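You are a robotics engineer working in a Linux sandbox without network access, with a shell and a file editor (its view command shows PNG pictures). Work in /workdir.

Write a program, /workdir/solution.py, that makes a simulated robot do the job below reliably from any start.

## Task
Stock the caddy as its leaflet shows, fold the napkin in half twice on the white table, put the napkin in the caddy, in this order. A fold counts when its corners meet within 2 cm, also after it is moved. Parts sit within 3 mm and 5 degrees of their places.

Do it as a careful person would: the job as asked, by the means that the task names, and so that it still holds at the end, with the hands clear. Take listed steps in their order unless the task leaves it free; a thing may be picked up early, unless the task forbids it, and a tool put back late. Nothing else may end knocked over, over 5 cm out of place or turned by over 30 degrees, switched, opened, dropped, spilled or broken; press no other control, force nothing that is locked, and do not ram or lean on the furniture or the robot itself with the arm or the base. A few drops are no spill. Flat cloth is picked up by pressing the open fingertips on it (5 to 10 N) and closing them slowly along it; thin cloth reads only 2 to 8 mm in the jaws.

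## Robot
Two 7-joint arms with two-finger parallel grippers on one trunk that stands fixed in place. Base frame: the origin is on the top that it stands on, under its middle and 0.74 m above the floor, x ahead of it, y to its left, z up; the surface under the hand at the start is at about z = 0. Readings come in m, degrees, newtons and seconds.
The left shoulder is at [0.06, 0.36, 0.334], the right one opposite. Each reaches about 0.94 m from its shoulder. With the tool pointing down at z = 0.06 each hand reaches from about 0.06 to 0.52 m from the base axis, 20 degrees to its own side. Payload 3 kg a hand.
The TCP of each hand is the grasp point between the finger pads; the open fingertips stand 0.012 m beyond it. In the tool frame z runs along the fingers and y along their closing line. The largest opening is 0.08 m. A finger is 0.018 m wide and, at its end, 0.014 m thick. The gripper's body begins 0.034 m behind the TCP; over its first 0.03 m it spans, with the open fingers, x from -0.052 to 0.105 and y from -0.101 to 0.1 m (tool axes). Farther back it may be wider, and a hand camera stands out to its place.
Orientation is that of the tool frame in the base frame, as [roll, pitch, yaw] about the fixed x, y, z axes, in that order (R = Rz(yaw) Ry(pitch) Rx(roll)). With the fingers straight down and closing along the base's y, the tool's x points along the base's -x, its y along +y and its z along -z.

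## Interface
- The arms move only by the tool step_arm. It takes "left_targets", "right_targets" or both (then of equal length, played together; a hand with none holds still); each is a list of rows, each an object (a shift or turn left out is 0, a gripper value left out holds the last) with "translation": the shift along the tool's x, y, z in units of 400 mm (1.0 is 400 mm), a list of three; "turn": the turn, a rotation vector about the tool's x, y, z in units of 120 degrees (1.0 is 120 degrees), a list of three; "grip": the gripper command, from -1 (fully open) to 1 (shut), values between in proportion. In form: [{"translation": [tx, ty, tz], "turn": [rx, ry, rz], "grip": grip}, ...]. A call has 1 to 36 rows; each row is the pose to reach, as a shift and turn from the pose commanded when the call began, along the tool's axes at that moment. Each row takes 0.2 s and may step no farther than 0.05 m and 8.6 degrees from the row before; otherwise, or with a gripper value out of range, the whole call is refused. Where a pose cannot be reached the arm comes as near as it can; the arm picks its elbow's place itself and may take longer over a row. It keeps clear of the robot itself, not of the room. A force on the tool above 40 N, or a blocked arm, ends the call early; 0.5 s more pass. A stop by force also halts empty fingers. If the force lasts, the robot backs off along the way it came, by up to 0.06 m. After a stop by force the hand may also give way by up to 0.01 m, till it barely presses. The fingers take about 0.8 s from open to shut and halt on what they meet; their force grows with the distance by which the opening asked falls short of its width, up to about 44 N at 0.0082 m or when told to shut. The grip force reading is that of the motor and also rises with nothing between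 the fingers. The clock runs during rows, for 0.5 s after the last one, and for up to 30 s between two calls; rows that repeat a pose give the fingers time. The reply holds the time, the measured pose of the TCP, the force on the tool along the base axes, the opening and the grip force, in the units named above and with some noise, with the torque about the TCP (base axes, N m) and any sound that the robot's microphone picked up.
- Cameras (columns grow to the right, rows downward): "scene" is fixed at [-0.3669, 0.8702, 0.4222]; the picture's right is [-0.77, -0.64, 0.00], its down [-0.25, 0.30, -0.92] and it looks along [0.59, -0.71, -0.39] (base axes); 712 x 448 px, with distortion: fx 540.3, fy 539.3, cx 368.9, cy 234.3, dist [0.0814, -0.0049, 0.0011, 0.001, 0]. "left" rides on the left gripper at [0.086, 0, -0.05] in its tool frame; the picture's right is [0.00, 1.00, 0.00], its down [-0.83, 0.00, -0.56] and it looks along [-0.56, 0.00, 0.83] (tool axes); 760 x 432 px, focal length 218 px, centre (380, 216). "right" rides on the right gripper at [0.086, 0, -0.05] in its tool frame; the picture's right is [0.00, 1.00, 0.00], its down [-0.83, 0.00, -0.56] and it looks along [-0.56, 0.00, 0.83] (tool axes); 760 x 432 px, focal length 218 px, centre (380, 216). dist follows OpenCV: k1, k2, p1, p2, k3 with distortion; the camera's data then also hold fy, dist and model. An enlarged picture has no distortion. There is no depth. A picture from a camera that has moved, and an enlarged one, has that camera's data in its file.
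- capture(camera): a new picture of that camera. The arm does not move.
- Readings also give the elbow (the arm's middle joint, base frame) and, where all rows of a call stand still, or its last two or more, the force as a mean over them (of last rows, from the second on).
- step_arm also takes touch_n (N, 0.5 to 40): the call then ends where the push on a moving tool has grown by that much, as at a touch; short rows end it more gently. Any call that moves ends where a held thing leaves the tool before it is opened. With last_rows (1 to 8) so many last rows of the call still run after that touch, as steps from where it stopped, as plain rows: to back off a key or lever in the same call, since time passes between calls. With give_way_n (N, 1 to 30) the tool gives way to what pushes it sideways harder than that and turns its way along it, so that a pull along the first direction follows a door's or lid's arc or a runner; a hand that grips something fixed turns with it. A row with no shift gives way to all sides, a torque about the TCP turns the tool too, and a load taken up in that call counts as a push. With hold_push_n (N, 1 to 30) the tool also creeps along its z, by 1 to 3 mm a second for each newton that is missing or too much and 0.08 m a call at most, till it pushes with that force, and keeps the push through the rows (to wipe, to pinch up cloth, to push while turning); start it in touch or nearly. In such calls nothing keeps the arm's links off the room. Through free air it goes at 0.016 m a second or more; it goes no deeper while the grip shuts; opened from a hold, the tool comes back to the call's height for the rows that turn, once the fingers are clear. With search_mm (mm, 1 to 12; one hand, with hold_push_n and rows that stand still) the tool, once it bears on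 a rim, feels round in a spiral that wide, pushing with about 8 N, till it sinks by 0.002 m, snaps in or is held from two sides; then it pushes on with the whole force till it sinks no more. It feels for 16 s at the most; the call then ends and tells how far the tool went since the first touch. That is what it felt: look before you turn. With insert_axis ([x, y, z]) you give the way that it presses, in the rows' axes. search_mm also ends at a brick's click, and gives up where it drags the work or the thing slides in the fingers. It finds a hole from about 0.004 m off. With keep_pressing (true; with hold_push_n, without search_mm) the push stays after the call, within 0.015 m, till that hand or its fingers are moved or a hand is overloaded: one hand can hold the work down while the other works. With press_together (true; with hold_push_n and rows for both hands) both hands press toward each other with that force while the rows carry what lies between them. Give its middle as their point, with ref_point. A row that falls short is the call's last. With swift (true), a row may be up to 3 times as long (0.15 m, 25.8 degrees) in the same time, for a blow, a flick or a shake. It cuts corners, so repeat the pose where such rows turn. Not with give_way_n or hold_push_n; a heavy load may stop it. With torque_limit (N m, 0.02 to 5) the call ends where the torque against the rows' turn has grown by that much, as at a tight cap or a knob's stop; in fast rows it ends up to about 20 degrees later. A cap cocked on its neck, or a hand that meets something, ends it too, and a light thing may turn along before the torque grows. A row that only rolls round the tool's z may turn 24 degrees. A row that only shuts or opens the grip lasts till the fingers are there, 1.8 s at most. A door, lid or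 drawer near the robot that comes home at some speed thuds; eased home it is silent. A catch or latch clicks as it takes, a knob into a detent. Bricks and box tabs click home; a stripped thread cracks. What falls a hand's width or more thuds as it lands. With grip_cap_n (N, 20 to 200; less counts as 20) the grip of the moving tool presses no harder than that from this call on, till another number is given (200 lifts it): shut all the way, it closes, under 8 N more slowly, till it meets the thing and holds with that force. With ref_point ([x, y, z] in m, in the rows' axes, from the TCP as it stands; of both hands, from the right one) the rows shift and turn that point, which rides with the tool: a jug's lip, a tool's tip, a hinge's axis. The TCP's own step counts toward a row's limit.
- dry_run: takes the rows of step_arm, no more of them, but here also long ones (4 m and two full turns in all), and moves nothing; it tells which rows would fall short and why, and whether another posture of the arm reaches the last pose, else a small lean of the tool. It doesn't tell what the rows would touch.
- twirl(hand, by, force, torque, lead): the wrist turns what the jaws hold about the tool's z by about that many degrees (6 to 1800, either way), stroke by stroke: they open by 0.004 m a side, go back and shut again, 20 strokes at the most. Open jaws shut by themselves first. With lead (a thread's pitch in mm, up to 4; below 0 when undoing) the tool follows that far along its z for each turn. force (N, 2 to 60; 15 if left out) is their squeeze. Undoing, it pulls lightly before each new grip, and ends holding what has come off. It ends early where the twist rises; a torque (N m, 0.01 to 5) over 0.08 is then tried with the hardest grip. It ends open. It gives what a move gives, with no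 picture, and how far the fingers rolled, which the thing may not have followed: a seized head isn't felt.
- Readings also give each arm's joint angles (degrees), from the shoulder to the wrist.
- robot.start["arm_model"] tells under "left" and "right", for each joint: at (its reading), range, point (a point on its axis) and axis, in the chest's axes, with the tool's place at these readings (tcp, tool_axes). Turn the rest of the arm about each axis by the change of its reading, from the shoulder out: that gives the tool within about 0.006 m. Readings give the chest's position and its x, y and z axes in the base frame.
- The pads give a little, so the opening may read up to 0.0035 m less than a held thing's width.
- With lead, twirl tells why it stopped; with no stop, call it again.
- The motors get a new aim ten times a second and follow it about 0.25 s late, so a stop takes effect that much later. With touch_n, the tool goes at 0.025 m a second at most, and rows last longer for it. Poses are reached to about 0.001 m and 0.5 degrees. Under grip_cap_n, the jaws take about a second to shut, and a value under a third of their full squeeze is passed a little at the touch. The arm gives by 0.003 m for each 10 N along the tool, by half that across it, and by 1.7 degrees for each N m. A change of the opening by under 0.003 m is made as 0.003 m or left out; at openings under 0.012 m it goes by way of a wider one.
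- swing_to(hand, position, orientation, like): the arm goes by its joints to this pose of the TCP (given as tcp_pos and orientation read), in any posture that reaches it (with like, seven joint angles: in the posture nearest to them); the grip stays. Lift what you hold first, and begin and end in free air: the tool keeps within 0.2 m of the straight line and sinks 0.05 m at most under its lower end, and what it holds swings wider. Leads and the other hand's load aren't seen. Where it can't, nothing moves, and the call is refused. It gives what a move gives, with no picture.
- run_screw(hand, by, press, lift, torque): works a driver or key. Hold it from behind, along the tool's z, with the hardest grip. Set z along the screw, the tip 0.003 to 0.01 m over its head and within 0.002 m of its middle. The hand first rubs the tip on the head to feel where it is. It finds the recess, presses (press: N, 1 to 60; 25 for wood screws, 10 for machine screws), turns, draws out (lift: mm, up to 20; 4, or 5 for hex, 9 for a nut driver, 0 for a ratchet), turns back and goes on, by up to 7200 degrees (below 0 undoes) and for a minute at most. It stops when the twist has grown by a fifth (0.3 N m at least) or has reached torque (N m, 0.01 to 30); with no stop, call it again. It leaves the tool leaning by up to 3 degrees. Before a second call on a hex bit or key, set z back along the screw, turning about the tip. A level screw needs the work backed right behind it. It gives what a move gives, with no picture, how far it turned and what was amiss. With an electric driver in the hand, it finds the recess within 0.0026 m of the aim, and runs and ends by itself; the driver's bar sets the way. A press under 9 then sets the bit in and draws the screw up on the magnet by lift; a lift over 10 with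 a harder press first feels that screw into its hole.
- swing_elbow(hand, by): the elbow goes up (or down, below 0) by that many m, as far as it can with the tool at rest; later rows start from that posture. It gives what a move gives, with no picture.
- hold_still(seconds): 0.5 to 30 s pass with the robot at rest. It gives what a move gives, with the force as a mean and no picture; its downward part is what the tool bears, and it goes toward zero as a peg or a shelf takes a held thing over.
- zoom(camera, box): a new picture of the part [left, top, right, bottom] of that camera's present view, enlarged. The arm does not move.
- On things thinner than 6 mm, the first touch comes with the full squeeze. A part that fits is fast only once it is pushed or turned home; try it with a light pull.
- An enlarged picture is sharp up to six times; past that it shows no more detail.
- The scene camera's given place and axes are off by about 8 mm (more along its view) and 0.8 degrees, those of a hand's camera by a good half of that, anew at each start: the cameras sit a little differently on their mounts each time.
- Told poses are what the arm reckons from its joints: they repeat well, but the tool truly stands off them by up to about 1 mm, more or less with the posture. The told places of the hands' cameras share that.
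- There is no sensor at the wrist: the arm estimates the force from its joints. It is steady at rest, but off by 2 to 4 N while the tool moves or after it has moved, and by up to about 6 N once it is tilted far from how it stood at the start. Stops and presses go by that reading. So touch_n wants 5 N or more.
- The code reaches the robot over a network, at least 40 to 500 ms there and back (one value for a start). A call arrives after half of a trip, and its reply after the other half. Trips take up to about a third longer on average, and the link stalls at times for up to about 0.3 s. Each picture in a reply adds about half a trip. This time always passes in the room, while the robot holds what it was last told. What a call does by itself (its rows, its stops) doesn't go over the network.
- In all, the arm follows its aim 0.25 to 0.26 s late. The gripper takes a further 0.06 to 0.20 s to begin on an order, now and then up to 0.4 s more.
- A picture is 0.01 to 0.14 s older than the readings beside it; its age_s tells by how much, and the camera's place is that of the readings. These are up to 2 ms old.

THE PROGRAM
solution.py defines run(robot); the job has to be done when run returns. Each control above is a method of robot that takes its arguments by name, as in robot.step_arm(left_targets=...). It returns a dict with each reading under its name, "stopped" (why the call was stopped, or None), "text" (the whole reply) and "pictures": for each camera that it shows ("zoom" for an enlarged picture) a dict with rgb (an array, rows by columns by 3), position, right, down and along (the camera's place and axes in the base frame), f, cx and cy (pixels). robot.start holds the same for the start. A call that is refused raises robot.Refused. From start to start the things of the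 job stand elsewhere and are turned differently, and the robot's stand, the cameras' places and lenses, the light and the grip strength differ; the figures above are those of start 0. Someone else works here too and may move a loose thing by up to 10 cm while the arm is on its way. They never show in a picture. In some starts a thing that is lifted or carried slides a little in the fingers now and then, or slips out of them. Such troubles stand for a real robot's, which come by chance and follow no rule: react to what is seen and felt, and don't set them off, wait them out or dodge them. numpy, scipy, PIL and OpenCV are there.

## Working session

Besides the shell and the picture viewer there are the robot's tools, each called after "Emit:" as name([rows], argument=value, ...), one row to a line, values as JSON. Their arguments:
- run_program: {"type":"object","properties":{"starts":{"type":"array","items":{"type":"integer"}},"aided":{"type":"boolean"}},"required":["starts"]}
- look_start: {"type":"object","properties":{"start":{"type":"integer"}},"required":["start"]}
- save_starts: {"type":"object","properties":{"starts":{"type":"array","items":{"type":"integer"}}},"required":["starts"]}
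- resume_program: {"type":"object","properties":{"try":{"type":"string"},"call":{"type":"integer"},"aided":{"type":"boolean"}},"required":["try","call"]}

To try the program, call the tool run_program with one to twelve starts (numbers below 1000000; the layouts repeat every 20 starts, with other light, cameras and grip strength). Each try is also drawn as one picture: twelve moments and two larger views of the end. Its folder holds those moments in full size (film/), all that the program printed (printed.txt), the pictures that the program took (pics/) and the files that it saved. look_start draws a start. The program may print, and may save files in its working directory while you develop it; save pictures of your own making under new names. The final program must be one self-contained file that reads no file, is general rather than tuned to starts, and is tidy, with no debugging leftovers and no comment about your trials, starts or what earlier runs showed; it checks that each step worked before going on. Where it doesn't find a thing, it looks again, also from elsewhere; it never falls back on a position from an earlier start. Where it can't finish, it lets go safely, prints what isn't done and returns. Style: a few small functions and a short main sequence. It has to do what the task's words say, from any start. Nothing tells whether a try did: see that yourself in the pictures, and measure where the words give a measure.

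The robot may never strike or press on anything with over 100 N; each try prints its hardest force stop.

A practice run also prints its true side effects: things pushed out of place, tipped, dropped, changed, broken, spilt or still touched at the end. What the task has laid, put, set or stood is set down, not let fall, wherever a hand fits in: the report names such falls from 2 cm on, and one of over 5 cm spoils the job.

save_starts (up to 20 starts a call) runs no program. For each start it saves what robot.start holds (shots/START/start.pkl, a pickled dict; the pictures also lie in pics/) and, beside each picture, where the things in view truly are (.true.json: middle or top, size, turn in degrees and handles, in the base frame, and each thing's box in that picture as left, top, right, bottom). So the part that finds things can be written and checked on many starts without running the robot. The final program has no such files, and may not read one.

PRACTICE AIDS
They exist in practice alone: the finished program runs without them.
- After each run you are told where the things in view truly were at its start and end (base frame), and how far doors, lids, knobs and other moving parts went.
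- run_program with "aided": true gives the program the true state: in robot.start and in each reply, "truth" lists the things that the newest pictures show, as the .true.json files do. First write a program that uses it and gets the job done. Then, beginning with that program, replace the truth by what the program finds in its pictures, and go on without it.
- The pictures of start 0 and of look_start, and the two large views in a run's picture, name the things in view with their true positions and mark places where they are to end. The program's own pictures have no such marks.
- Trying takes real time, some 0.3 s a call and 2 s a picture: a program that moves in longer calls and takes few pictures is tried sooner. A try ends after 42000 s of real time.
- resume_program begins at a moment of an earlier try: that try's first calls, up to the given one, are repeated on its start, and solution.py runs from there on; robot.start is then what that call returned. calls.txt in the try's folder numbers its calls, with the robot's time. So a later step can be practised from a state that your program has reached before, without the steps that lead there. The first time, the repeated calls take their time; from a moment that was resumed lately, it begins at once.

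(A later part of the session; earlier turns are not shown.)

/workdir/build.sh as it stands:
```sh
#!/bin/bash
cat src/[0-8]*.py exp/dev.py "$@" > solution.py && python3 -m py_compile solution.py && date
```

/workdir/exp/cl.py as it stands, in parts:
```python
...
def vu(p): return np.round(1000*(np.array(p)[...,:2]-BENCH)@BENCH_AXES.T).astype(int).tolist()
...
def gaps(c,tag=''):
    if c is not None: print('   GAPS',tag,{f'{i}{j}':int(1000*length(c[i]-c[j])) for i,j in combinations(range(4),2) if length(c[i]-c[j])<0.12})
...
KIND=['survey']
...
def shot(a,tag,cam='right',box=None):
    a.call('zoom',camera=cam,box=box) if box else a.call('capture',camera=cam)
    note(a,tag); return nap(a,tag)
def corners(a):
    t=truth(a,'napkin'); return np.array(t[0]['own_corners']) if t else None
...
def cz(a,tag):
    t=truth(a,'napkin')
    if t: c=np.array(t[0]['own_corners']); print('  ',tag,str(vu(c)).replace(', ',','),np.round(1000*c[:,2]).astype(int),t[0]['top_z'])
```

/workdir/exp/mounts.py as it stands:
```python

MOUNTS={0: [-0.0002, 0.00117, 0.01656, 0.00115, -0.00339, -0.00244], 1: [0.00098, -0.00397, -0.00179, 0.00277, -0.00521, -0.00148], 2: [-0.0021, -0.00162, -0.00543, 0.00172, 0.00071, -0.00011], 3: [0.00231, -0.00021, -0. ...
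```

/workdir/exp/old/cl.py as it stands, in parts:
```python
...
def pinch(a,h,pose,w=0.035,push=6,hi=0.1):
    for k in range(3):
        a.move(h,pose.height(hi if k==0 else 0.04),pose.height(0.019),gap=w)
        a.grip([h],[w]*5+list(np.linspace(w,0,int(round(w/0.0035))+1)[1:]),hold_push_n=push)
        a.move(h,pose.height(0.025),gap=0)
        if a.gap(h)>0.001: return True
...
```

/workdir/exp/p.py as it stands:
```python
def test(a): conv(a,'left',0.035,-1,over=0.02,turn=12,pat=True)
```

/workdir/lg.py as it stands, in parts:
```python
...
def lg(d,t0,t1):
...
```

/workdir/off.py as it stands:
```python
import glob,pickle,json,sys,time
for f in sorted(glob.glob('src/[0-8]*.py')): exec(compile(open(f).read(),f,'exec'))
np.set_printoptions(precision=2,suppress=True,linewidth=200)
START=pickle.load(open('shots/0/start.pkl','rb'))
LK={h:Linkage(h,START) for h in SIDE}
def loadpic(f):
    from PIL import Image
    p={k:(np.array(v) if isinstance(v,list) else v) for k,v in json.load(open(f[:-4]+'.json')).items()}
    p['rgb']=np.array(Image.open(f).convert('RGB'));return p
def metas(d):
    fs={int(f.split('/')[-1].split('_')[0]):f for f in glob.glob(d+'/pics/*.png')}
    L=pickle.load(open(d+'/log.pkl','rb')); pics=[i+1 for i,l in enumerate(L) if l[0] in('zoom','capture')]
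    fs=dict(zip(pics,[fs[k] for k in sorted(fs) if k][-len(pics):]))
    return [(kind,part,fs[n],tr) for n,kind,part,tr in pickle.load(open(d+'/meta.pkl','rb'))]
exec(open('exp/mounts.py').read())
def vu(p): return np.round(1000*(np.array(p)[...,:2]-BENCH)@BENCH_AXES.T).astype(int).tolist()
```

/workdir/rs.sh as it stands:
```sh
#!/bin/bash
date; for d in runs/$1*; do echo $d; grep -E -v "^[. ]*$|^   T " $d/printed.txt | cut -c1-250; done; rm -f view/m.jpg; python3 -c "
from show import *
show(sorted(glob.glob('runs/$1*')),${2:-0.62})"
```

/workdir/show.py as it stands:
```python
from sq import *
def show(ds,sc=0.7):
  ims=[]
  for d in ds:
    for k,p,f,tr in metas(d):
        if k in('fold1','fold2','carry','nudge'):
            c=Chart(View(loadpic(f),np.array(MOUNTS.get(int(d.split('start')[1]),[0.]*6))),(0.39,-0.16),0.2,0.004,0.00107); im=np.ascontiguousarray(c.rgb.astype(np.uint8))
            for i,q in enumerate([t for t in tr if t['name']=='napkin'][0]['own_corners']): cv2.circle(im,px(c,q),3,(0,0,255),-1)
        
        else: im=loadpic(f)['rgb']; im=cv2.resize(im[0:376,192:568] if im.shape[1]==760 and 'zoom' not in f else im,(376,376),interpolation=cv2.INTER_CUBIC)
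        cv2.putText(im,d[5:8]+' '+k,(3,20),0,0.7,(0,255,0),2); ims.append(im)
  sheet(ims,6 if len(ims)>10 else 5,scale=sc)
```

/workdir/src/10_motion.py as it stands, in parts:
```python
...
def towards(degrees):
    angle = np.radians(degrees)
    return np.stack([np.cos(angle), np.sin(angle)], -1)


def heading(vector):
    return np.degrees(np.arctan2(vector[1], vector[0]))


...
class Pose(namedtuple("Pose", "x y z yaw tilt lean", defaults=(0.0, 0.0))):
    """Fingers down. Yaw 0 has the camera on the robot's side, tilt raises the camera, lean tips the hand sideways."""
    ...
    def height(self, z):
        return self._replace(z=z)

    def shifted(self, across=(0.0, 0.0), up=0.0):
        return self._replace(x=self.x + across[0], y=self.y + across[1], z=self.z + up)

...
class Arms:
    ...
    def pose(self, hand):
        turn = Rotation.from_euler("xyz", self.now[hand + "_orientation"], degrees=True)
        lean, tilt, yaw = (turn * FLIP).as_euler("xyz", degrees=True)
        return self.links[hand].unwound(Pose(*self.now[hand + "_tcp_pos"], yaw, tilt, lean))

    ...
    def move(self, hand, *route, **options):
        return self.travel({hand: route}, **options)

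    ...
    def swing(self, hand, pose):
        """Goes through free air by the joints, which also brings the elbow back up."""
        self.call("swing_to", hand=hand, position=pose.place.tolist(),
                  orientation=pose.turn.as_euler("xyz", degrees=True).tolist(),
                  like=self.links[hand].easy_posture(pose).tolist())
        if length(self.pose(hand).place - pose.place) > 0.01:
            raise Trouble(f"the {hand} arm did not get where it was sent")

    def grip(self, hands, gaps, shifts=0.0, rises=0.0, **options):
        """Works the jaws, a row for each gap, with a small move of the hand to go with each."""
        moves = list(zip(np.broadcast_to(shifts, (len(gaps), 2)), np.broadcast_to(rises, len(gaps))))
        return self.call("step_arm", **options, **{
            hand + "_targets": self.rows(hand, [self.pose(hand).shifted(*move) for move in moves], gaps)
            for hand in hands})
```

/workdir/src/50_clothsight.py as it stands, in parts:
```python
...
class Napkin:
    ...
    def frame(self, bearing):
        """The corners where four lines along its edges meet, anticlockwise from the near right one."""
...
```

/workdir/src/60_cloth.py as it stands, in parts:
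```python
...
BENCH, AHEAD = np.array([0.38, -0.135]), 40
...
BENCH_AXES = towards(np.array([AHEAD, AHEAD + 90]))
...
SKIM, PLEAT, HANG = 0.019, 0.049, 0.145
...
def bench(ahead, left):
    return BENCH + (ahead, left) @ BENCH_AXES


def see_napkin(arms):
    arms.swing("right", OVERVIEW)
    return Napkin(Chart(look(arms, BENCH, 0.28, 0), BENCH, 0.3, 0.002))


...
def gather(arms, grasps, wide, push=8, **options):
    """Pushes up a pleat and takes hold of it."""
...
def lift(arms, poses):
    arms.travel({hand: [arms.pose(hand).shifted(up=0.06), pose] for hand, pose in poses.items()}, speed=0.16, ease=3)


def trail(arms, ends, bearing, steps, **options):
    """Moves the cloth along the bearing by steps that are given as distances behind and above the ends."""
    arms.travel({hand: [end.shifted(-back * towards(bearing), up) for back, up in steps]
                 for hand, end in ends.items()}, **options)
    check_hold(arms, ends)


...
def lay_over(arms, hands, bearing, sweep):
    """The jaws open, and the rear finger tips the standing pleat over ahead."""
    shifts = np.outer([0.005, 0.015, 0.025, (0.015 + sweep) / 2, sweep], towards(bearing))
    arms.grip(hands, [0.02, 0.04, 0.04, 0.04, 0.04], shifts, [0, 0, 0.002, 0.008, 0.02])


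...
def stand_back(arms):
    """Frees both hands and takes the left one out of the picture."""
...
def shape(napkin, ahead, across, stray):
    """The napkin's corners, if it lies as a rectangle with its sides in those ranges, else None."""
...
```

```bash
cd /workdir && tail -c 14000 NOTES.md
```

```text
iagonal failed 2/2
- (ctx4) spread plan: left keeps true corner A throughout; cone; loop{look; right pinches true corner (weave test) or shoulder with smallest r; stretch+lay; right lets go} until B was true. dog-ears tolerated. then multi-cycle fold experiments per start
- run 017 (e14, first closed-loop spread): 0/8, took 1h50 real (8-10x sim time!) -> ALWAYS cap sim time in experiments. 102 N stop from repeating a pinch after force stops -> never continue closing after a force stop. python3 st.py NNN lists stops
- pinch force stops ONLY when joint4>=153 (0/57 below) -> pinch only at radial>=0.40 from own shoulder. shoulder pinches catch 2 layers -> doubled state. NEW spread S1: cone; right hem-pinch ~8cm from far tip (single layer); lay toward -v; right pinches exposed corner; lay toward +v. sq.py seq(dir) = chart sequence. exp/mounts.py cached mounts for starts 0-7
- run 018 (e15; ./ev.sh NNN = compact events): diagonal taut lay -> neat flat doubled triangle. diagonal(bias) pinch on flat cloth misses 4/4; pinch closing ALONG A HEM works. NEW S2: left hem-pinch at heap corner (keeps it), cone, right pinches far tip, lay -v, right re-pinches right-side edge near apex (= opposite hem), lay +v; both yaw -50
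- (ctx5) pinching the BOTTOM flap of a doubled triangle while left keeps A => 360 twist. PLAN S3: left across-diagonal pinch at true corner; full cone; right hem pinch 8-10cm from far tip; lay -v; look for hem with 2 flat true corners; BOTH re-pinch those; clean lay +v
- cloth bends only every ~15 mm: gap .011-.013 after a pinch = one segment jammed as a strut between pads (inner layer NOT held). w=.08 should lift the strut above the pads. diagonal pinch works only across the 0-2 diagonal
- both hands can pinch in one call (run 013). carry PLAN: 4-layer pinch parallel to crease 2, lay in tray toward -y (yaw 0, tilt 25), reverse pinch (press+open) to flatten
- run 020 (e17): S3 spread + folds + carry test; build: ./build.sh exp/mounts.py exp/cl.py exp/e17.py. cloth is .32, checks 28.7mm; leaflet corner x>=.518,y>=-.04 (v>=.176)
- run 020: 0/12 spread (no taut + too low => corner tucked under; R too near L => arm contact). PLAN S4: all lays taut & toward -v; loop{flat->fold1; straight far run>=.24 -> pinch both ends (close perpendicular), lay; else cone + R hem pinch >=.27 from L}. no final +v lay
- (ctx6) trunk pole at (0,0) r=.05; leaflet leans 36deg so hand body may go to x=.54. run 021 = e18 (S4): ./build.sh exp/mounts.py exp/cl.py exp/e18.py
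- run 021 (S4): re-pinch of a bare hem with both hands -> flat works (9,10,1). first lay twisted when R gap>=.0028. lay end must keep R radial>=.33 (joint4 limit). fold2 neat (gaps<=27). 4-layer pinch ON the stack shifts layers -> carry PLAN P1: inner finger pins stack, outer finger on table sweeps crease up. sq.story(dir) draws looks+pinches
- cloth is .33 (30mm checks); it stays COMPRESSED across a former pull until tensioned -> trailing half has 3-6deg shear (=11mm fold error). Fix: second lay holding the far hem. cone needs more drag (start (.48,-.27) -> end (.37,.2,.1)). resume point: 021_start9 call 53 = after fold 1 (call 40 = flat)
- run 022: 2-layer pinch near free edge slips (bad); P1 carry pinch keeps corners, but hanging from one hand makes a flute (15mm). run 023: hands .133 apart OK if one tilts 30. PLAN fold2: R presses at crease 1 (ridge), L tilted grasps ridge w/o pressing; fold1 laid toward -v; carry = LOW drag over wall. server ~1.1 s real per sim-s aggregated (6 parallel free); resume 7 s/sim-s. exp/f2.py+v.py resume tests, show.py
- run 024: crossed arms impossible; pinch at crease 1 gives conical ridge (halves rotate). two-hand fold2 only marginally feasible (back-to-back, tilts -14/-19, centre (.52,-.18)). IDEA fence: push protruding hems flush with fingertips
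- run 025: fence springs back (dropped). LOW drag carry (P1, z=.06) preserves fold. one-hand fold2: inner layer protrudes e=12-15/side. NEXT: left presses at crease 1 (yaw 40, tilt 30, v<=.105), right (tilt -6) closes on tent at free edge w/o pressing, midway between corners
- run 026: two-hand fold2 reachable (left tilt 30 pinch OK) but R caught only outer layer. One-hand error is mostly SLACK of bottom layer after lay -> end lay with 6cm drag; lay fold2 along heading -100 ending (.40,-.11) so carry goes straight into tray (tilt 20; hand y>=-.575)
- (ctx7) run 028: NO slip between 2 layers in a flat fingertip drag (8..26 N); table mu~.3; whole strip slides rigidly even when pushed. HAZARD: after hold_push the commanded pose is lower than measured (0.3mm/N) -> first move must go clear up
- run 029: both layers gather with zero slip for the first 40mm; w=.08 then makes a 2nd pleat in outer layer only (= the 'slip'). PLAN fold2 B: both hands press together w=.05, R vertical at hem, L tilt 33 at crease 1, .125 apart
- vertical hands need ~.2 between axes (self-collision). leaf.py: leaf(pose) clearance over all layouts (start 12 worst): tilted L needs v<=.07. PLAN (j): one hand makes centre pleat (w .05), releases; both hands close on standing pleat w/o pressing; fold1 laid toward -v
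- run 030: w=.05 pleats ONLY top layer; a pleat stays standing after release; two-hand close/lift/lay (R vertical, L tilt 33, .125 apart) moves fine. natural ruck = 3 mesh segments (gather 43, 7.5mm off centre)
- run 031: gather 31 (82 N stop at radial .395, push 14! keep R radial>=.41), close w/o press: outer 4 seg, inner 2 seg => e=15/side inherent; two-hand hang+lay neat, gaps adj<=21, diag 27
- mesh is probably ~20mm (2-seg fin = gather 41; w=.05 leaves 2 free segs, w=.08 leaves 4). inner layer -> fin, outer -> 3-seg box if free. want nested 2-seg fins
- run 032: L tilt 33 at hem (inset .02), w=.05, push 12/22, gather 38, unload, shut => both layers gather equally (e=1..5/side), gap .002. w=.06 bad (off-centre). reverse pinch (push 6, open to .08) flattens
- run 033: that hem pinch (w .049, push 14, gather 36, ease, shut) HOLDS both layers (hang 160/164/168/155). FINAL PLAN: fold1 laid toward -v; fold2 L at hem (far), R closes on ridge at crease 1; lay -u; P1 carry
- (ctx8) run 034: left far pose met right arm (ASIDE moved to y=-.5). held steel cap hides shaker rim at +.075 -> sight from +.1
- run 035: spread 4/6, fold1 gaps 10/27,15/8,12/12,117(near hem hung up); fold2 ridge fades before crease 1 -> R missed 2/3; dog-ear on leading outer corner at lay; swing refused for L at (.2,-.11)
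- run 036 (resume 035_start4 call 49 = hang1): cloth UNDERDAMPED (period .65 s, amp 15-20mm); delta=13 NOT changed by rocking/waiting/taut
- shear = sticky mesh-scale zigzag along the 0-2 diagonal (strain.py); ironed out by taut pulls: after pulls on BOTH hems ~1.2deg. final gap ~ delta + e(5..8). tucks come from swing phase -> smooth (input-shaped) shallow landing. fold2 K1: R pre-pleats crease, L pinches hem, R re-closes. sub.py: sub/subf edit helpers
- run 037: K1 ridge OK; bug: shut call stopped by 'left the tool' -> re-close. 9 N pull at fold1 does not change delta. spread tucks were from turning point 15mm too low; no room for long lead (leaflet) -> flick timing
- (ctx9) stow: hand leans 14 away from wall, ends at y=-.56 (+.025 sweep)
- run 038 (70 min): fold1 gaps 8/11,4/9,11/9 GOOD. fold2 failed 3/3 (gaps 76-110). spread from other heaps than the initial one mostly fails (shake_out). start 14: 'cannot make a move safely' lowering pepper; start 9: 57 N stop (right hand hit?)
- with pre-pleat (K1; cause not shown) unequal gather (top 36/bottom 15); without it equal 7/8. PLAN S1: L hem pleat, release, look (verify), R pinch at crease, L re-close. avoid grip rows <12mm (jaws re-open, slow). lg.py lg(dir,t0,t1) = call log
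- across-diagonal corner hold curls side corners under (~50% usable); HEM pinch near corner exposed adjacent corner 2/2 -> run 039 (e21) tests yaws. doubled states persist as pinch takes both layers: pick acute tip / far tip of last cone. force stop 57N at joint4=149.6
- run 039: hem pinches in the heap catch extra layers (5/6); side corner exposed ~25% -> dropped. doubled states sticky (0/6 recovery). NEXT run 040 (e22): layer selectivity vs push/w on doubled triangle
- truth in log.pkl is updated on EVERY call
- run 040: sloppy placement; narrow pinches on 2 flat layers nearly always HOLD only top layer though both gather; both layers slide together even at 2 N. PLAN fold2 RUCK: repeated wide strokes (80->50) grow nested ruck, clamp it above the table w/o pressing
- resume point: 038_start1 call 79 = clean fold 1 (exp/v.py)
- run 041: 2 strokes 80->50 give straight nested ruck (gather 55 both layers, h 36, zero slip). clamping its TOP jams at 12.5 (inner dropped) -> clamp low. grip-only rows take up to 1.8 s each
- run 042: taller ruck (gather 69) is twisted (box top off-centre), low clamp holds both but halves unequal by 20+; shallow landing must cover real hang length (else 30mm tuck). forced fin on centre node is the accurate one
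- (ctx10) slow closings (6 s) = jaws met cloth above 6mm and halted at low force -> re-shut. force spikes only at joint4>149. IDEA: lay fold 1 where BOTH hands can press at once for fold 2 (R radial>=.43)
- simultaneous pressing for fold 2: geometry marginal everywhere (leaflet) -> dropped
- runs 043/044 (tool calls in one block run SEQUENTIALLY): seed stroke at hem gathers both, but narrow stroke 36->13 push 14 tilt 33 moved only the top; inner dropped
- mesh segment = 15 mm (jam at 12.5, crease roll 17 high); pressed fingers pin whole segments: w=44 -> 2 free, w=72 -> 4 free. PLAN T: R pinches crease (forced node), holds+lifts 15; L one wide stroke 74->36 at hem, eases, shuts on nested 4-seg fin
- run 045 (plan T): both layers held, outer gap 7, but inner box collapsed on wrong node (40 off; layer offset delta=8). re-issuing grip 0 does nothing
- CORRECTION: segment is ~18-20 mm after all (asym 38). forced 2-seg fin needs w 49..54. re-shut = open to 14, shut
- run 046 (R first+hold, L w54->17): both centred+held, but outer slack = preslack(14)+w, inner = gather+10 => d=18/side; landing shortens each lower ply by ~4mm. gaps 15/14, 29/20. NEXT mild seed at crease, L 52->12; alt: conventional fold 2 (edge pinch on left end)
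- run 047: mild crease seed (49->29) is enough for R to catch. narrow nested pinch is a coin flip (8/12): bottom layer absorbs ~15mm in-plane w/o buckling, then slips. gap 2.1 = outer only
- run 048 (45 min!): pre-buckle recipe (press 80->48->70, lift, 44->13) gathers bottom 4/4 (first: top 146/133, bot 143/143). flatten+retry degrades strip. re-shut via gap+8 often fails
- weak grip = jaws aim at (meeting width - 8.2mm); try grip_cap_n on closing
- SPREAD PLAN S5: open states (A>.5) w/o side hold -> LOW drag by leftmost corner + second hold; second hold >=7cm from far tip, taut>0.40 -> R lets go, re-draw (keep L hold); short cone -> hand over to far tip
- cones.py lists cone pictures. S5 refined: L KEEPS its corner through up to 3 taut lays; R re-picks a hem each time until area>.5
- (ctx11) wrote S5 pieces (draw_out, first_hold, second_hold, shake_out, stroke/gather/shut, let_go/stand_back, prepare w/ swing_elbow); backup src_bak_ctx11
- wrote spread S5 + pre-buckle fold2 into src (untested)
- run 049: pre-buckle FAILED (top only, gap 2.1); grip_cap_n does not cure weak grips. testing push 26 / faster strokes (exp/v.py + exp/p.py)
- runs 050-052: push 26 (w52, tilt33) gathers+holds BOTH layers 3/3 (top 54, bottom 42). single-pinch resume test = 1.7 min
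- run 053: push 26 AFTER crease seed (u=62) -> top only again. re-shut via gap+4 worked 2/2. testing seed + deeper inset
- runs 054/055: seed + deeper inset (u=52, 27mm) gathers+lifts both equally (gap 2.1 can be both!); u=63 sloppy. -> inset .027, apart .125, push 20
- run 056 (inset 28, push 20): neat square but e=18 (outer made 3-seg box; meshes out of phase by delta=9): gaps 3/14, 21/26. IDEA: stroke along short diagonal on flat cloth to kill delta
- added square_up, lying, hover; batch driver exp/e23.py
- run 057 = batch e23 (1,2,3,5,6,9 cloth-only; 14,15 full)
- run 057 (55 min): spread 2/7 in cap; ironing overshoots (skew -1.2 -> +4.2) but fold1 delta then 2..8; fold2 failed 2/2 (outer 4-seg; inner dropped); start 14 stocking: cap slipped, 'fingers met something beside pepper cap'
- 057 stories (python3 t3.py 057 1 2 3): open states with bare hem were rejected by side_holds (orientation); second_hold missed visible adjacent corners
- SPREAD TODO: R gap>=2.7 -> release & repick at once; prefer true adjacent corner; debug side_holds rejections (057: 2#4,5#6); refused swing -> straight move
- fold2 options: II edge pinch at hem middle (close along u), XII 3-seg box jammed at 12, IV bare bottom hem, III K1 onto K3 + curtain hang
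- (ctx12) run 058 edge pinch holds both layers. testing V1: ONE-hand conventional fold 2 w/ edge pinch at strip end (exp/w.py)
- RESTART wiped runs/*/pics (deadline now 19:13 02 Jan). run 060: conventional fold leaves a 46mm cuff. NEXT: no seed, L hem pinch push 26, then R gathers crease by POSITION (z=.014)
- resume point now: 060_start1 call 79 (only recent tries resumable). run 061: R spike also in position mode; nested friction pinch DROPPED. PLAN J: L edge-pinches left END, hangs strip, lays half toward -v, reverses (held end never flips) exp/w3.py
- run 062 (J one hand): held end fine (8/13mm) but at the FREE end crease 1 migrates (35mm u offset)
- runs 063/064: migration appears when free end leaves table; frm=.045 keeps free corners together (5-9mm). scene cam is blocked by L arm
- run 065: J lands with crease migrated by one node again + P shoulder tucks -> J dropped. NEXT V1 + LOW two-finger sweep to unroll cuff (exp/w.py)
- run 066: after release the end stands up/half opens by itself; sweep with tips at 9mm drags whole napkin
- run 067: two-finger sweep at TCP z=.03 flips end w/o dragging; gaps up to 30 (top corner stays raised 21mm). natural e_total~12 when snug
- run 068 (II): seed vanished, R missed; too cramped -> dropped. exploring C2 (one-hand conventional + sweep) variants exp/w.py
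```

```bash
cd /workdir && cat exp/dev.py
cat > exp/w6.py <<'E'
V=BENCH_AXES[1]
def rough(a,frm=0.07,depth=0.046,push=14,top=0.10,z=0.027,extra=0.0,v0=-0.184,v1=0.146,uh=0.076):
    hand='right'; w=depth+0.012; p=Pose(*bench(uh-frm,v0+depth-w/2),0.045,40,10,2)
    a.swing(hand,p.height(0.1)); a.move(hand,p,gap=w)
    gather(a,{hand:p},w,push,pinning=V); cz(a,'edge')
    p=a.pose(hand); run=v1-v0-2*depth+extra
    arc=[p.shifted(run/2*(1-c)*V).height(z+top*s) for c,s in towards(np.arange(30,166,22.5))]
    a.move(hand,*arc,p.shifted(run*V).height(z),speed=0.12); shot(a,'down',hand); cz(a,'down')
    a.grip([hand],[0.02,0.04,0.06],np.outer([0.008,0.018,0.028],V)); cz(a,'open')
    a.move(hand,a.pose(hand).height(0.12)); cz(a,'up')
def rehang(a,inset=0.01,lean=0,push=8):
    KIND[0]='rough'; n=see_napkin(a); q=n.frame(AHEAD); print('   frame',vu(q))
    yaw=heading(q[1]-q[0]); inward=towards(yaw+90)
    g=Pose(*(q[:2].mean(0)+inset*inward),0,yaw,20,lean)
    pinch(a,{'right':g},pinning=inward,push=push); shot(a,'p1'); cz(a,'p1')
    end=Pose(*bench(0.0,-0.12),0.024,AHEAD,20)
    lift(a,{'right':end.shifted(0.17*V,HANG+0.03)}); shot(a,'hang'); shot(a,'hangs','scene',[250,60,610,330]); cz(a,'hang')
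    ends={'right':end}; b=AHEAD-90; hang=HANG
    trail(a,ends,b,[(hang+0.09,hang+0.03)],speed=0.14,ease=3)
    trail(a,ends,b,[(hang+0.08,hang+0.01),(hang-0.03,hang-0.03),(0.02,0.012),(0,0)],speed=0.11,ease=3); cz(a,'landed'); shot(a,'landed')
    lay_over(a,['right'],b,0.05)
def main(a):
    global CAP
    CAP=1000; a.mount=np.array(MOUNTS[1]); test(a)
    stand_back(a); KIND[0]='fold2'; n=see_napkin(a); gaps(corners(a),'2'); cz(a,'end'); shape(n,(0.13,0.2),(0.13,0.2),0.03)
E
echo "def test(a): rough(a); rehang(a)" > exp/p.py; ./build.sh exp/mounts.py exp/cl.py exp/w6.py exp/p.py
```

```text
import time, pickle
from itertools import combinations
np.set_printoptions(precision=4, suppress=True, linewidth=200)
LOG=[]
_call=Arms.call
STD=('time_s','left_','right_','chest','left j','right j')
def _dbg(self,name,**kw):
    if self.now['time_s']>CAP: raise RuntimeError('cap')
    r=_call(self,name,**kw)
    LOG.append((name,kw,{k:v for k,v in self.now.items() if k not in('pictures','arm_model')}))
    if name in('step_arm','hold_still','swing_to','swing_elbow') and VERB:
        hs=[h for h in SIDE if h+'_targets' in kw or kw.get('hand')==h] or SIDE
        extra=' | '.join(l for l in r['text'].split('\n') if not l.startswith(STD))
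        opt={k:v for k,v in kw.items() if 'targets' not in k and k not in('position','orientation','like','hand','insert_axis')}
        print(f"#{len(LOG)} t={r['time_s']}",*[f"{h[0]} {self.pose(h).place} {np.round(self.pose(h)[3:]).astype(int)} F{r[h+'_ft_force']} g{self.gap(h)}/{r[h+'_grasp_force']}" for h in hs],opt or '',extra[:170])
    return r
Arms.call=_dbg
VERB=False
Trouble.__init__=lambda s,m:(print('TROUBLE',m),Exception.__init__(s,m))[1]
CAP=200
def dump():
    pickle.dump(LOG,open('log.pkl','wb'))
def truth(arms,name):
    return [t for t in arms.now.get('truth',[]) if t['name']==name]
def run(robot):
    t=time.time()
    try: main(Arms(robot))
    except Exception as e:
        import traceback; print('EXC',repr(e),[(f.name,f.lineno) for f in traceback.extract_tb(e.__traceback__)])
    finally:
        dump(); print('real',time.time()-t, time.strftime('%H:%M:%S')); print('.\n'*3+' '*2500)
KEYS= [(0.5487, -0.1106, 0.3148), (0.5551, -0.0698, 0.2702), (0.5526, -0.0891, 0.3403), (0.5119, -0.0772, 0.2455), (0.6273, -0.0347, 0.3399), (0.5533, -0.0859, 0.2898), (0.4854, -0.0008, 0.3099), (0.5508, -0.1007, 0.2924), (0.5492, -0.1087, 0.2578), (0.5919, -0.1164, 0.2392), (0.5491, -0.1075, 0.2732), (0.5564, -0.0925, 0.2858), (0.4851, -0.0014, 0.3195), (0.5563, -0.06, 0.2754), (0.567, -0.0413, 0.3465), (0.4853, -0.0061, 0.2427), (0.523, -0.022, 0.3162), (0.5816, -0.1031, 0.344), (0.5497, -0.1054, 0.3307), (0.55, -0.1029, 0.328)]
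def which(a):
    d=np.linalg.norm(np.array(KEYS)-a.pose('left').place,axis=1)
    return int(d.argmin()) if d.min()<0.002 else None
META=[]
def note(a,kind,part=None):
    META.append((len(LOG),kind,part,a.now.get('truth'))); pickle.dump(META,open('meta.pkl','wb'))

def P(*v): return np.array(v,float)
def nap(a):
    t=truth(a,'napkin')
    if t:
        c=np.array(t[0]['own_corners'])
        print('   napkin',t[0]['own_corners'],t[0]['lies_open'],t[0]['top_z'])
        return c
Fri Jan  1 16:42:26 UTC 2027
```

Emit:
resume_program(try="070_start1", call=79, aided=true)

```text
start 1: the program ran to its end; ended at 215 s after 27 calls; force stops 0; side effects: none; picture: runs/071_start1/film.png
truly, at the start (base frame, m): white salt shaker middle [0.402, -0.447, 0.04], turned 90.0 degrees; black pepper shaker middle [0.402, -0.52, 0.04], turned 90.0 degrees; hot sauce bottle middle [0.402, -0.593, 0.064], turned -90.0 degrees; honey pot middle [0.328, -0.56, 0.031], turned 90.0 degrees; honey pot lid middle [0.328, -0.48, 0.021], turned 90.0 degrees; steel shaker cap middle [0.254, -0.447, 0.014], turned 90.0 degrees; steel shaker cap middle [0.254, -0.52, 0.014], turned 90.0 degrees; black sauce cap middle [0.254, -0.593, 0.015], turned 90.0 degrees; napkin middle [0.411, -0.239, 0.024], its own corners [[0.364, -0.354, 0.004], [0.411, -0.261, 0.001], [0.502, -0.132, 0.001], [0.342, -0.228, 0.006]], 22% lying open; white table top [0.365, -0.085, 0.0], turned -90.0 degrees; caddy top [0.328, -0.52, 0.006], turned -90.0 degrees; wooden table caddy middle [0.357, -0.52, 0.011], turned -90.0 degrees; leaflet middle [0.632, 0.268, 0.133], turned -95.0 degrees
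truly, at the end (base frame, m): white salt shaker middle [0.402, -0.447, 0.04], turned 90.0 degrees; black pepper shaker middle [0.402, -0.52, 0.04], turned 90.0 degrees; hot sauce bottle middle [0.402, -0.593, 0.064], turned -90.0 degrees; honey pot middle [0.328, -0.56, 0.031], turned 90.0 degrees; honey pot lid middle [0.328, -0.48, 0.021], turned 90.0 degrees; steel shaker cap middle [0.254, -0.447, 0.014], turned 90.0 degrees; steel shaker cap middle [0.254, -0.52, 0.014], turned 90.0 degrees; black sauce cap middle [0.254, -0.593, 0.015], turned 90.0 degrees; napkin middle [0.424, -0.18, 0.006], its own corners [[0.438, -0.059, 0.004], [0.453, -0.076, 0.002], [0.434, -0.07, 0.001], [0.421, -0.098, 0.014]], 25% lying open; white table top [0.365, -0.085, 0.0], turned -90.0 degrees; caddy top [0.328, -0.52, 0.006], turned -90.0 degrees; blue shorts middle [0.334, 0.352, 0.04], its own corners (two of the hem, then the upper outer ends) [[0.391, 0.168, 0.034], [0.407, 0.186, 0.042], [0.487, 0.3, 0.033], [0.487, 0.289, 0.042]], the middle of its top edge [0.495, 0.48, 0.048], 33% lying open; folded beige shorts middle [0.346, 0.325, 0.024], turned -89.0 degrees; folded grey shorts middle [0.338, 0.322, 0.008], turned -91.0 degrees; leaflet middle [0.632, 0.268, 0.133], turned -95.0 degrees; wooden table caddy middle [0.357, -0.52, 0.011], turned -90.0 degrees
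```

```bash
cd /workdir && ./rs.sh 071 0.7
```

```text
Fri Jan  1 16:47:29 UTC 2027
runs/071_start1
   pinch ('right', [6, -144], 40, 10, 0.003, 24) 181
   edge [[62,-172],[77,137],[70,145],[54,-173]] [15  3  1 12] 0.026
   down [[71,86],[77,137],[70,146],[67,81]] [14  3  1 13] 0.043
   open [[73,87],[77,137],[70,146],[70,81]] [7 2 1 6] 0.049
   up [[66,168],[77,137],[70,146],[67,81]] [6 2 1 6] 0.032
   frame [[-91, -8], [82, -17], [76, 161], [-85, 131]]
   pinch ('right', [-3, 16], 37, 20, 0.0024, 24) 201
   p1 [[75,160],[84,132],[79,140],[62,79]] [ 8  2  1 24] 0.046
   hang [[95,70],[80,30],[68,28],[54,94]] [53 64 41 74] 0.209
   landed [[93,20],[94,-3],[83,15],[56,0]] [ 6  2  1 13] 0.038
   GAPS 2 {'01': 22, '02': 12, '03': 43, '12': 19, '13': 40, '23': 33}
   end [[93,21],[94,-2],[83,15],[55,2]] [ 4  2  1 14] 0.035
   shape [157, 178, 165, 157] [3, 4, 9, 1] 9 dg -19
real 267.8938708305359 16:47:11
```

View /workdir/view/m.jpg

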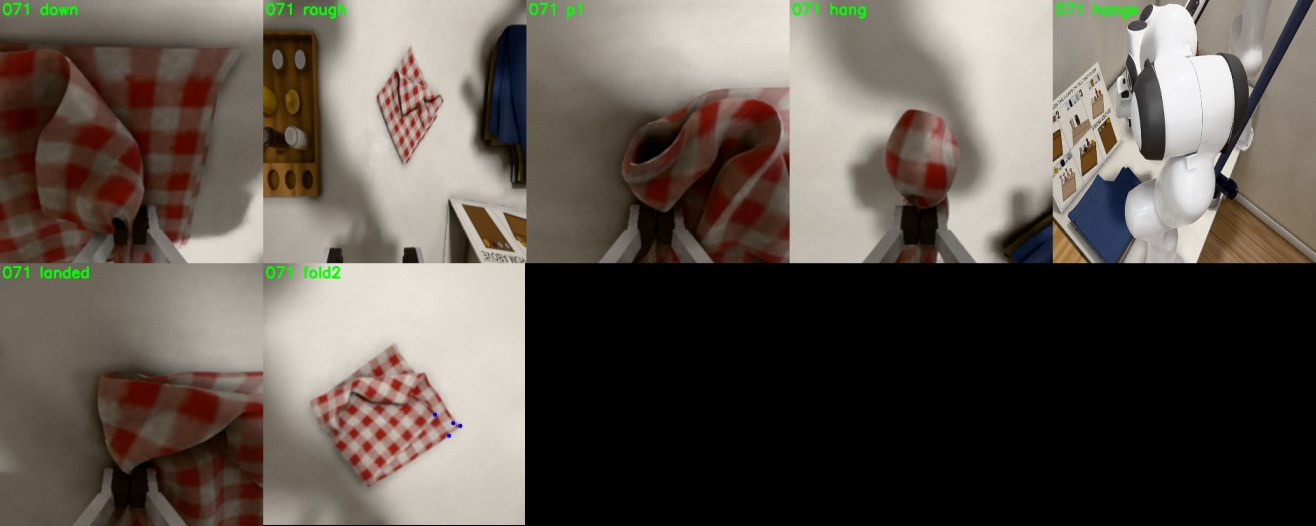

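```bash
cd /workdir; for r in 041 042; do grep -E -v "^[. ]*$" runs/${r}_*/printed.txt | cut -c1-220; done; ls exp/old; cat exp/v_fold2.py | head -40
```

```text
   T fold1 [[75, -188], [76, 141], [70, 150], [74, -180]] z [2 3 1 1] open 0.51 top 0.017
   shape [164, 335, 164, 338] [1, 2, 9, 1] 7 dg -8
start [[75, -188], [76, 141], [70, 150], [74, -180]] [2 3 1 1] 0.017 0.0801 0.0801 171.3 
stroke [[74, -175], [78, 125], [71, 135], [73, -166]] [2 3 1 1] 0.028 0.0801 0.0492 179.4 
open [[74, -175], [78, 125], [71, 135], [73, -166]] [2 3 1 1] 0.027 0.0801 0.0798 181.1 
stroke [[75, -161], [77, 113], [71, 122], [74, -153]] [2 3 1 1] 0.036 0.0801 0.0495 185.8 
open [[75, -161], [77, 113], [71, 122], [74, -152]] [2 3 1 1] 0.036 0.0801 0.0801 187.8 
   T ruck [[75, -161], [77, 113], [71, 122], [74, -152]] z [2 3 1 1] open 0.43 top 0.036
ruck [[75, -161], [77, 113], [71, 122], [74, -152]] [2 3 1 1] 0.036 0.0801 0.06 190.8 
   T over [[75, -161], [77, 113], [71, 122], [74, -152]] z [2 3 1 1] open 0.43 top 0.036
   T down [[75, -161], [77, 113], [71, 122], [74, -152]] z [2 3 1 1] open 0.43 top 0.035
down [[75, -161], [77, 113], [71, 122], [74, -152]] [2 3 1 1] 0.035 0.06 0.06 199.1 
shut [[78, -156], [77, 113], [71, 122], [76, -149]] [2 3 1 1] 0.034 0.0126 0.0123 212.3 
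   T both [[78, -156], [77, 113], [71, 122], [76, -149]] z [2 3 1 1] open 0.43 top 0.035
   T hang2 [[89, 0], [86, 4], [-28, 56], [7, -15]] z [51 41  1  1] open 0.1 top 0.204
hang [[89, 0], [86, 4], [-28, 56], [7, -15]] [51 41  1  1] 0.204 0.0126 0.0123 214.8 
   T fold2 [[91, 7], [71, 25], [-41, 68], [-13, 20]] z [1 1 1 1] open 0.32 top 0.031
   GAPS 2 {'01': 27, '03': 104, '12': 119, '13': 84, '23': 55}
end [[91, 7], [71, 25], [-41, 68], [-13, 20]] [1 1 1 1] 0.031 0.0795 0.0801 231.2 
   shape [149, 144, 285, 273] [1, 2, 4, 103] 37 dg 165
real 429.1671576499939 07:34:25
   T fold1 [[75, -188], [76, 141], [70, 150], [74, -180]] z [2 3 1 1] open 0.51 top 0.017
   shape [164, 335, 165, 338] [1, 2, 9, 1] 7 dg -8
start [[75, -188], [76, 141], [70, 150], [74, -180]] [2 3 1 1] 0.017 0.0801 0.0801 171.3 
stroke [[75, -172], [74, 124], [68, 134], [73, -165]] [2 3 1 1] 0.029 0.0456 0.06 185.5 
open [[75, -172], [75, 125], [68, 134], [73, -164]] [2 3 1 1] 0.029 0.0801 0.06 187.2 
stroke [[73, -155], [73, 106], [66, 114], [72, -147]] [2 3 1 1] 0.035 0.0414 0.06 192.7 
open [[73, -155], [73, 106], [66, 114], [72, -147]] [2 3 1 1] 0.037 0.0798 0.06 194.5 
   T over [[73, -155], [73, 106], [66, 114], [72, -147]] z [2 3 1 1] open 0.41 top 0.037
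   T down [[74, -156], [73, 106], [66, 114], [72, -147]] z [2 3 1 1] open 0.42 top 0.036
down [[74, -156], [73, 106], [66, 114], [72, -147]] [2 3 1 1] 0.036 0.06 0.06 201.0 
shut [[77, -138], [62, 110], [59, 119], [74, -135]] [2 3 1 1] 0.041 0.0036 0.009 213.8 
   T both [[77, -138], [62, 110], [59, 119], [74, -135]] z [2 3 1 1] open 0.39 top 0.041
   T both [[77, -138], [62, 110], [59, 119], [74, -135]] z [2 3 1 1] open 0.39 top 0.041
   T hang2 [[90, 7], [70, 10], [61, -4], [85, 5]] z [63 57 34 65] open 0.06 top 0.219
hang [[90, 7], [70, 10], [61, -4], [85, 5]] [63 57 34 65] 0.219 0.0036 0.0042 216.5 
   T fold2 [[86, -32], [61, 9], [52, 26], [74, -13]] z [1 4 1 1] open 0.29 top 0.027
   GAPS 2 {'01': 47, '02': 66, '03': 21, '12': 19, '13': 25, '23': 44}
end [[86, -32], [61, 9], [52, 26], [74, -13]] [1 4 1 1] 0.027 0.0801 0.0801 233.1 
   shape [165, 201, 182, 162] [10, 5, 25, 1] 17 dg 8
real 476.5008182525635 07:45:42
60_cloth_a.py
cl.py
e10.py
e11.py
e13.py
e2.py
e3.py
e5.py
e6.py
e7.py
e8.py
e9.py

import os
def main(a):
    global CAP,DRY
    CAP=1000; DRY=True; a.mount=np.array(MOUNTS[1]); print(time.strftime('%H:%M:%S'))
    KIND[0]='fold1'; n=see_napkin(a); q=shape(n,(0.14,0.182),(0.29,0.36),0.03); cz(a,'start')
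    off=0.003
    fold_second(a,q+off*BENCH_AXES[1])
    KIND[0]='fold2'; n=see_napkin(a); gaps(corners(a),'2'); cz(a,'end'); shape(n,(0.13,0.2),(0.13,0.2),0.03)
```

```bash
cd /workdir && cat lg.py; python3 -c "
from lg import *
lg('runs/042_start1',0,1000)" | cut -c1-200 | head -60; ls runs/071_start1 runs/071_start1/film runs/071_start1/pics; grep -n "def hand_points" -A14 src/*.py
```

```text
from off import *
def lg(d,t0,t1):
    L=pickle.load(open(d+'/log.pkl','rb'))
    for i,(n,kw,now) in enumerate(L):
        if t0<=now['time_s']<=t1:
            hs=[h for h in SIDE if h+'_targets' in kw or kw.get('hand')==h]
            s=''
            for h in hs:
                lean,tilt,yaw=(Rotation.from_euler('xyz',now[h+'_orientation'],degrees=True)*FLIP).as_euler('xyz',degrees=True)
                s+=f" {h[0]} {vu(now[h+'_tcp_pos'])} z{1000*now[h+'_tcp_pos'][2]:.1f} Fz{now[h+'_ft_force'][2]:.0f} g{1000*now[h+'_finger_gap']:.1f}/{now[h+'_grasp_force']}"
            t=[t for t in now.get('truth',[]) if t['name']=='napkin']
            if t: c=np.array(t[0]['own_corners']); s+=f" | {vu(c)} {np.round(1000*c[:,2]).astype(int)} {t[0]['top_z']}".replace(', ',',')
            print(i+1,now['time_s'],n[:5],s,{k:v for k,v in kw.items() if k in('hold_push_n','touch_n')} or '',(now['stopped'] or '')[:60] if n=='step_arm' else '')
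1 171.3 swing  r [51, -141] z289.7 Fz-4 g80.1/0.1 | [[75,-188],[76,141],[70,150],[74,-180]] [2 3 1 1] 0.017  
2 171.3 zoom  | [[75,-188],[76,141],[70,150],[74,-180]] [2 3 1 1] 0.017  
3 174.5 step_  r [-35, -259] z189.4 Fz0 g60.0/0.0 | [[75,-188],[76,141],[70,150],[74,-180]] [2 3 1 1] 0.017  
4 177.8 swing  l [-12, -20] z130.4 Fz1 g80.1/0.1 | [[75,-188],[76,141],[70,150],[74,-180]] [2 3 1 1] 0.017  
5 179.0 step_  l [-11, -20] z44.4 Fz1 g80.1/0.1 | [[75,-188],[76,141],[70,150],[74,-180]] [2 3 1 1] 0.017  
6 179.9 step_  l [-11, -20] z19.7 Fz2 g80.1/0.1 | [[75,-188],[76,141],[70,150],[74,-180]] [2 3 1 1] 0.017  
7 185.5 step_  l [-11, -21] z13.8 Fz9 g45.6/1.2 | [[75,-172],[74,124],[68,134],[73,-165]] [2 3 1 1] 0.029 {'hold_push_n': 8} 
8 187.2 step_  l [-11, -20] z21.7 Fz-2 g80.1/0.0 | [[75,-172],[75,125],[68,134],[73,-164]] [2 3 1 1] 0.029  
9 188.1 step_  l [-11, -20] z19.8 Fz-0 g80.1/0.0 | [[75,-172],[75,125],[68,134],[73,-164]] [2 3 1 1] 0.029  
10 192.7 step_  l [-11, -21] z13.9 Fz8 g41.4/1.2 | [[73,-155],[73,106],[66,114],[72,-147]] [2 3 1 1] 0.035 {'hold_push_n': 8} 
11 194.5 step_  l [-11, -20] z22.0 Fz-1 g79.8/0.0 | [[73,-155],[73,106],[66,114],[72,-147]] [2 3 1 1] 0.037  
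12 196.3 step_  l [58, -21] z60.3 Fz0 g60.0/0.1 | [[73,-155],[73,106],[66,114],[72,-147]] [2 3 1 1] 0.037  
13 196.3 captu  | [[73,-155],[73,106],[66,114],[72,-147]] [2 3 1 1] 0.037  
14 199.6 step_  r [-78, -20] z73.2 Fz-1 g60.0/0.0 | [[73,-155],[73,106],[66,114],[72,-147]] [2 3 1 1] 0.037  
15 201.0 step_  l [59, -20] z21.1 Fz-1 g60.0/0.0 r [-65, -20] z18.9 Fz-1 g60.0/0.1 | [[74,-156],[73,106],[66,114],[72,-147]] [2 3 1 1] 0.036  
16 201.0 captu  | [[74,-156],[73,106],[66,114],[72,-147]] [2 3 1 1] 0.036  
17 213.8 step_  l [59, -20] z21.6 Fz0 g3.6/9.2 r [-65, -20] z20.3 Fz2 g9.0/22.1 | [[77,-138],[62,110],[59,119],[74,-135]] [2 3 1 1] 0.041  
18 213.8 captu  | [[77,-138],[62,110],[59,119],[74,-135]] [2 3 1 1] 0.041  
19 213.8 captu  | [[77,-138],[62,110],[59,119],[74,-135]] [2 3 1 1] 0.041  
20 216.5 step_  l [72, 6] z200.3 Fz-1 g3.6/9.0 r [-54, 6] z197.5 Fz0 g4.2/24.1 | [[91,4],[70,12],[60,0],[86,2]] [63 57 33 65] 0.219  
21 216.5 captu  | [[90,7],[70,10],[61,-4],[85,5]] [63 57 34 65] 0.219  
22 218.8 step_  l [70, 119] z199.9 Fz-2 g3.6/8.7 r [-53, 120] z195.9 Fz-0 g4.2/23.6 | [[89,122],[70,128],[61,116],[85,120]] [63 56 32 65] 0.219  
23 223.1 step_  l [69, -115] z26.0 Fz1 g3.6/9.0 r [-55, -115] z22.9 Fz4 g4.2/24.1 | [[88,-28],[62,10],[52,27],[75,-10]] [1 3 1 1] 0.046  
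24 224.7 step_  l [69, -165] z45.5 Fz0 g40.5/0.1 r [-56, -166] z42.4 Fz-1 g40.2/0.1 | [[86,-32],[61,9],[52,26],[74,-13]] [1 4 1 1] 0.027  
25 226.0 step_  l [76, -164] z150.0 Fz-2 g80.1/0.1 r [-50, -165] z149.6 Fz0 g80.1/0.0 | [[86,-32],[61,9],[52,26],[74,-13]] [1 4 1 1] 0.027  
26 228.4 step_  l [75, -6] z180.5 Fz-1 g80.1/0.1 | [[86,-32],[61,9],[52,26],[74,-13]] [1 4 1 1] 0.027  
27 230.8 swing  l [138, 242] z250.2 Fz0 g80.1/0.1 | [[86,-32],[61,9],[52,26],[74,-13]] [1 4 1 1] 0.027  
28 233.1 swing  r [52, -141] z290.0 Fz-2 g80.1/0.1 | [[86,-32],[61,9],[52,26],[74,-13]] [1 4 1 1] 0.027  
29 233.1 zoom  | [[86,-32],[61,9],[52,26],[74,-13]] [1 4 1 1] 0.027  
runs/071_start1:
calls.txt
film
film.png
log.pkl
meta.pkl
pics
printed.txt
solution.py

runs/071_start1/film:
00_170s.png
01_170s.png
02_181s.png
03_181s.png
04_191s.png
05_191s.png
06_201s.png
07_201s.png
08_212s.png
09_212s.png
10_215s.png
11_215s.png

runs/071_start1/pics:
104_zoom.json
104_zoom.png
112_right.json
112_right.png
117_zoom.json
117_zoom.png
124_right.json
124_right.png
126_right.json
126_right.png
127_zoom.json
127_zoom.png
130_right.json
130_right.png
135_zoom.json
135_zoom.png
src/40_stock.py:8:def hand_points(gap):
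src/40_stock.py-9-    """Points that fill the fingers, the gripper's body, its camera and the wrist, in the tool's axes."""
src/40_stock.py-10-    boxes = [((-0.009, 0.009), (gap / 2, gap / 2 + 0.014), (-0.01, 0.012)),
src/40_stock.py-11-             ((-0.01, 0.01), (gap / 2, gap / 2 + 0.03), (-0.034, -0.015)),
src/40_stock.py-12-             ((-0.03, 0.03), (0, 0.101), (-0.1, -0.034)),
src/40_stock.py-13-             ((-0.055, -0.03), (0, 0.016), (-0.08, -0.045)),
src/40_stock.py-14-             ((0.075, 0.11), (0, 0.016), (-0.08, -0.045)),
src/40_stock.py-15-             ((0.03, 0.11), (0, 0.016), (-0.1, -0.07)),
src/40_stock.py-16-             ((-0.05, 0.05), (0, 0.05), (-0.28, -0.27))]
src/40_stock.py-17-    half = np.array([point for box in boxes
src/40_stock.py-18-                     for point in product(*(np.linspace(*span, int(np.ptp(span) / 0.012) + 2) for span in box))])
src/40_stock.py-19-    return np.vstack([half, half * (1, -1, 1)])
src/40_stock.py-20-
src/40_stock.py-21-
src/40_stock.py-22-def clearance(pose, hand, caddy, standing):
```

```bash
cd /workdir && python3 -c "
import cv2,numpy as np
a=cv2.imread('runs/071_start1/pics/130_right.png'); b=cv2.imread('runs/071_start1/pics/124_right.png')
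a=cv2.resize(a[132:,230:530],None,fx=2.2,fy=2.2,interpolation=cv2.INTER_CUBIC); b=cv2.resize(b[132:,230:530],None,fx=2.2,fy=2.2,interpolation=cv2.INTER_CUBIC)
cv2.imwrite('view/a.jpg',np.hstack([a,b]))"
```

```text
(no output)
```

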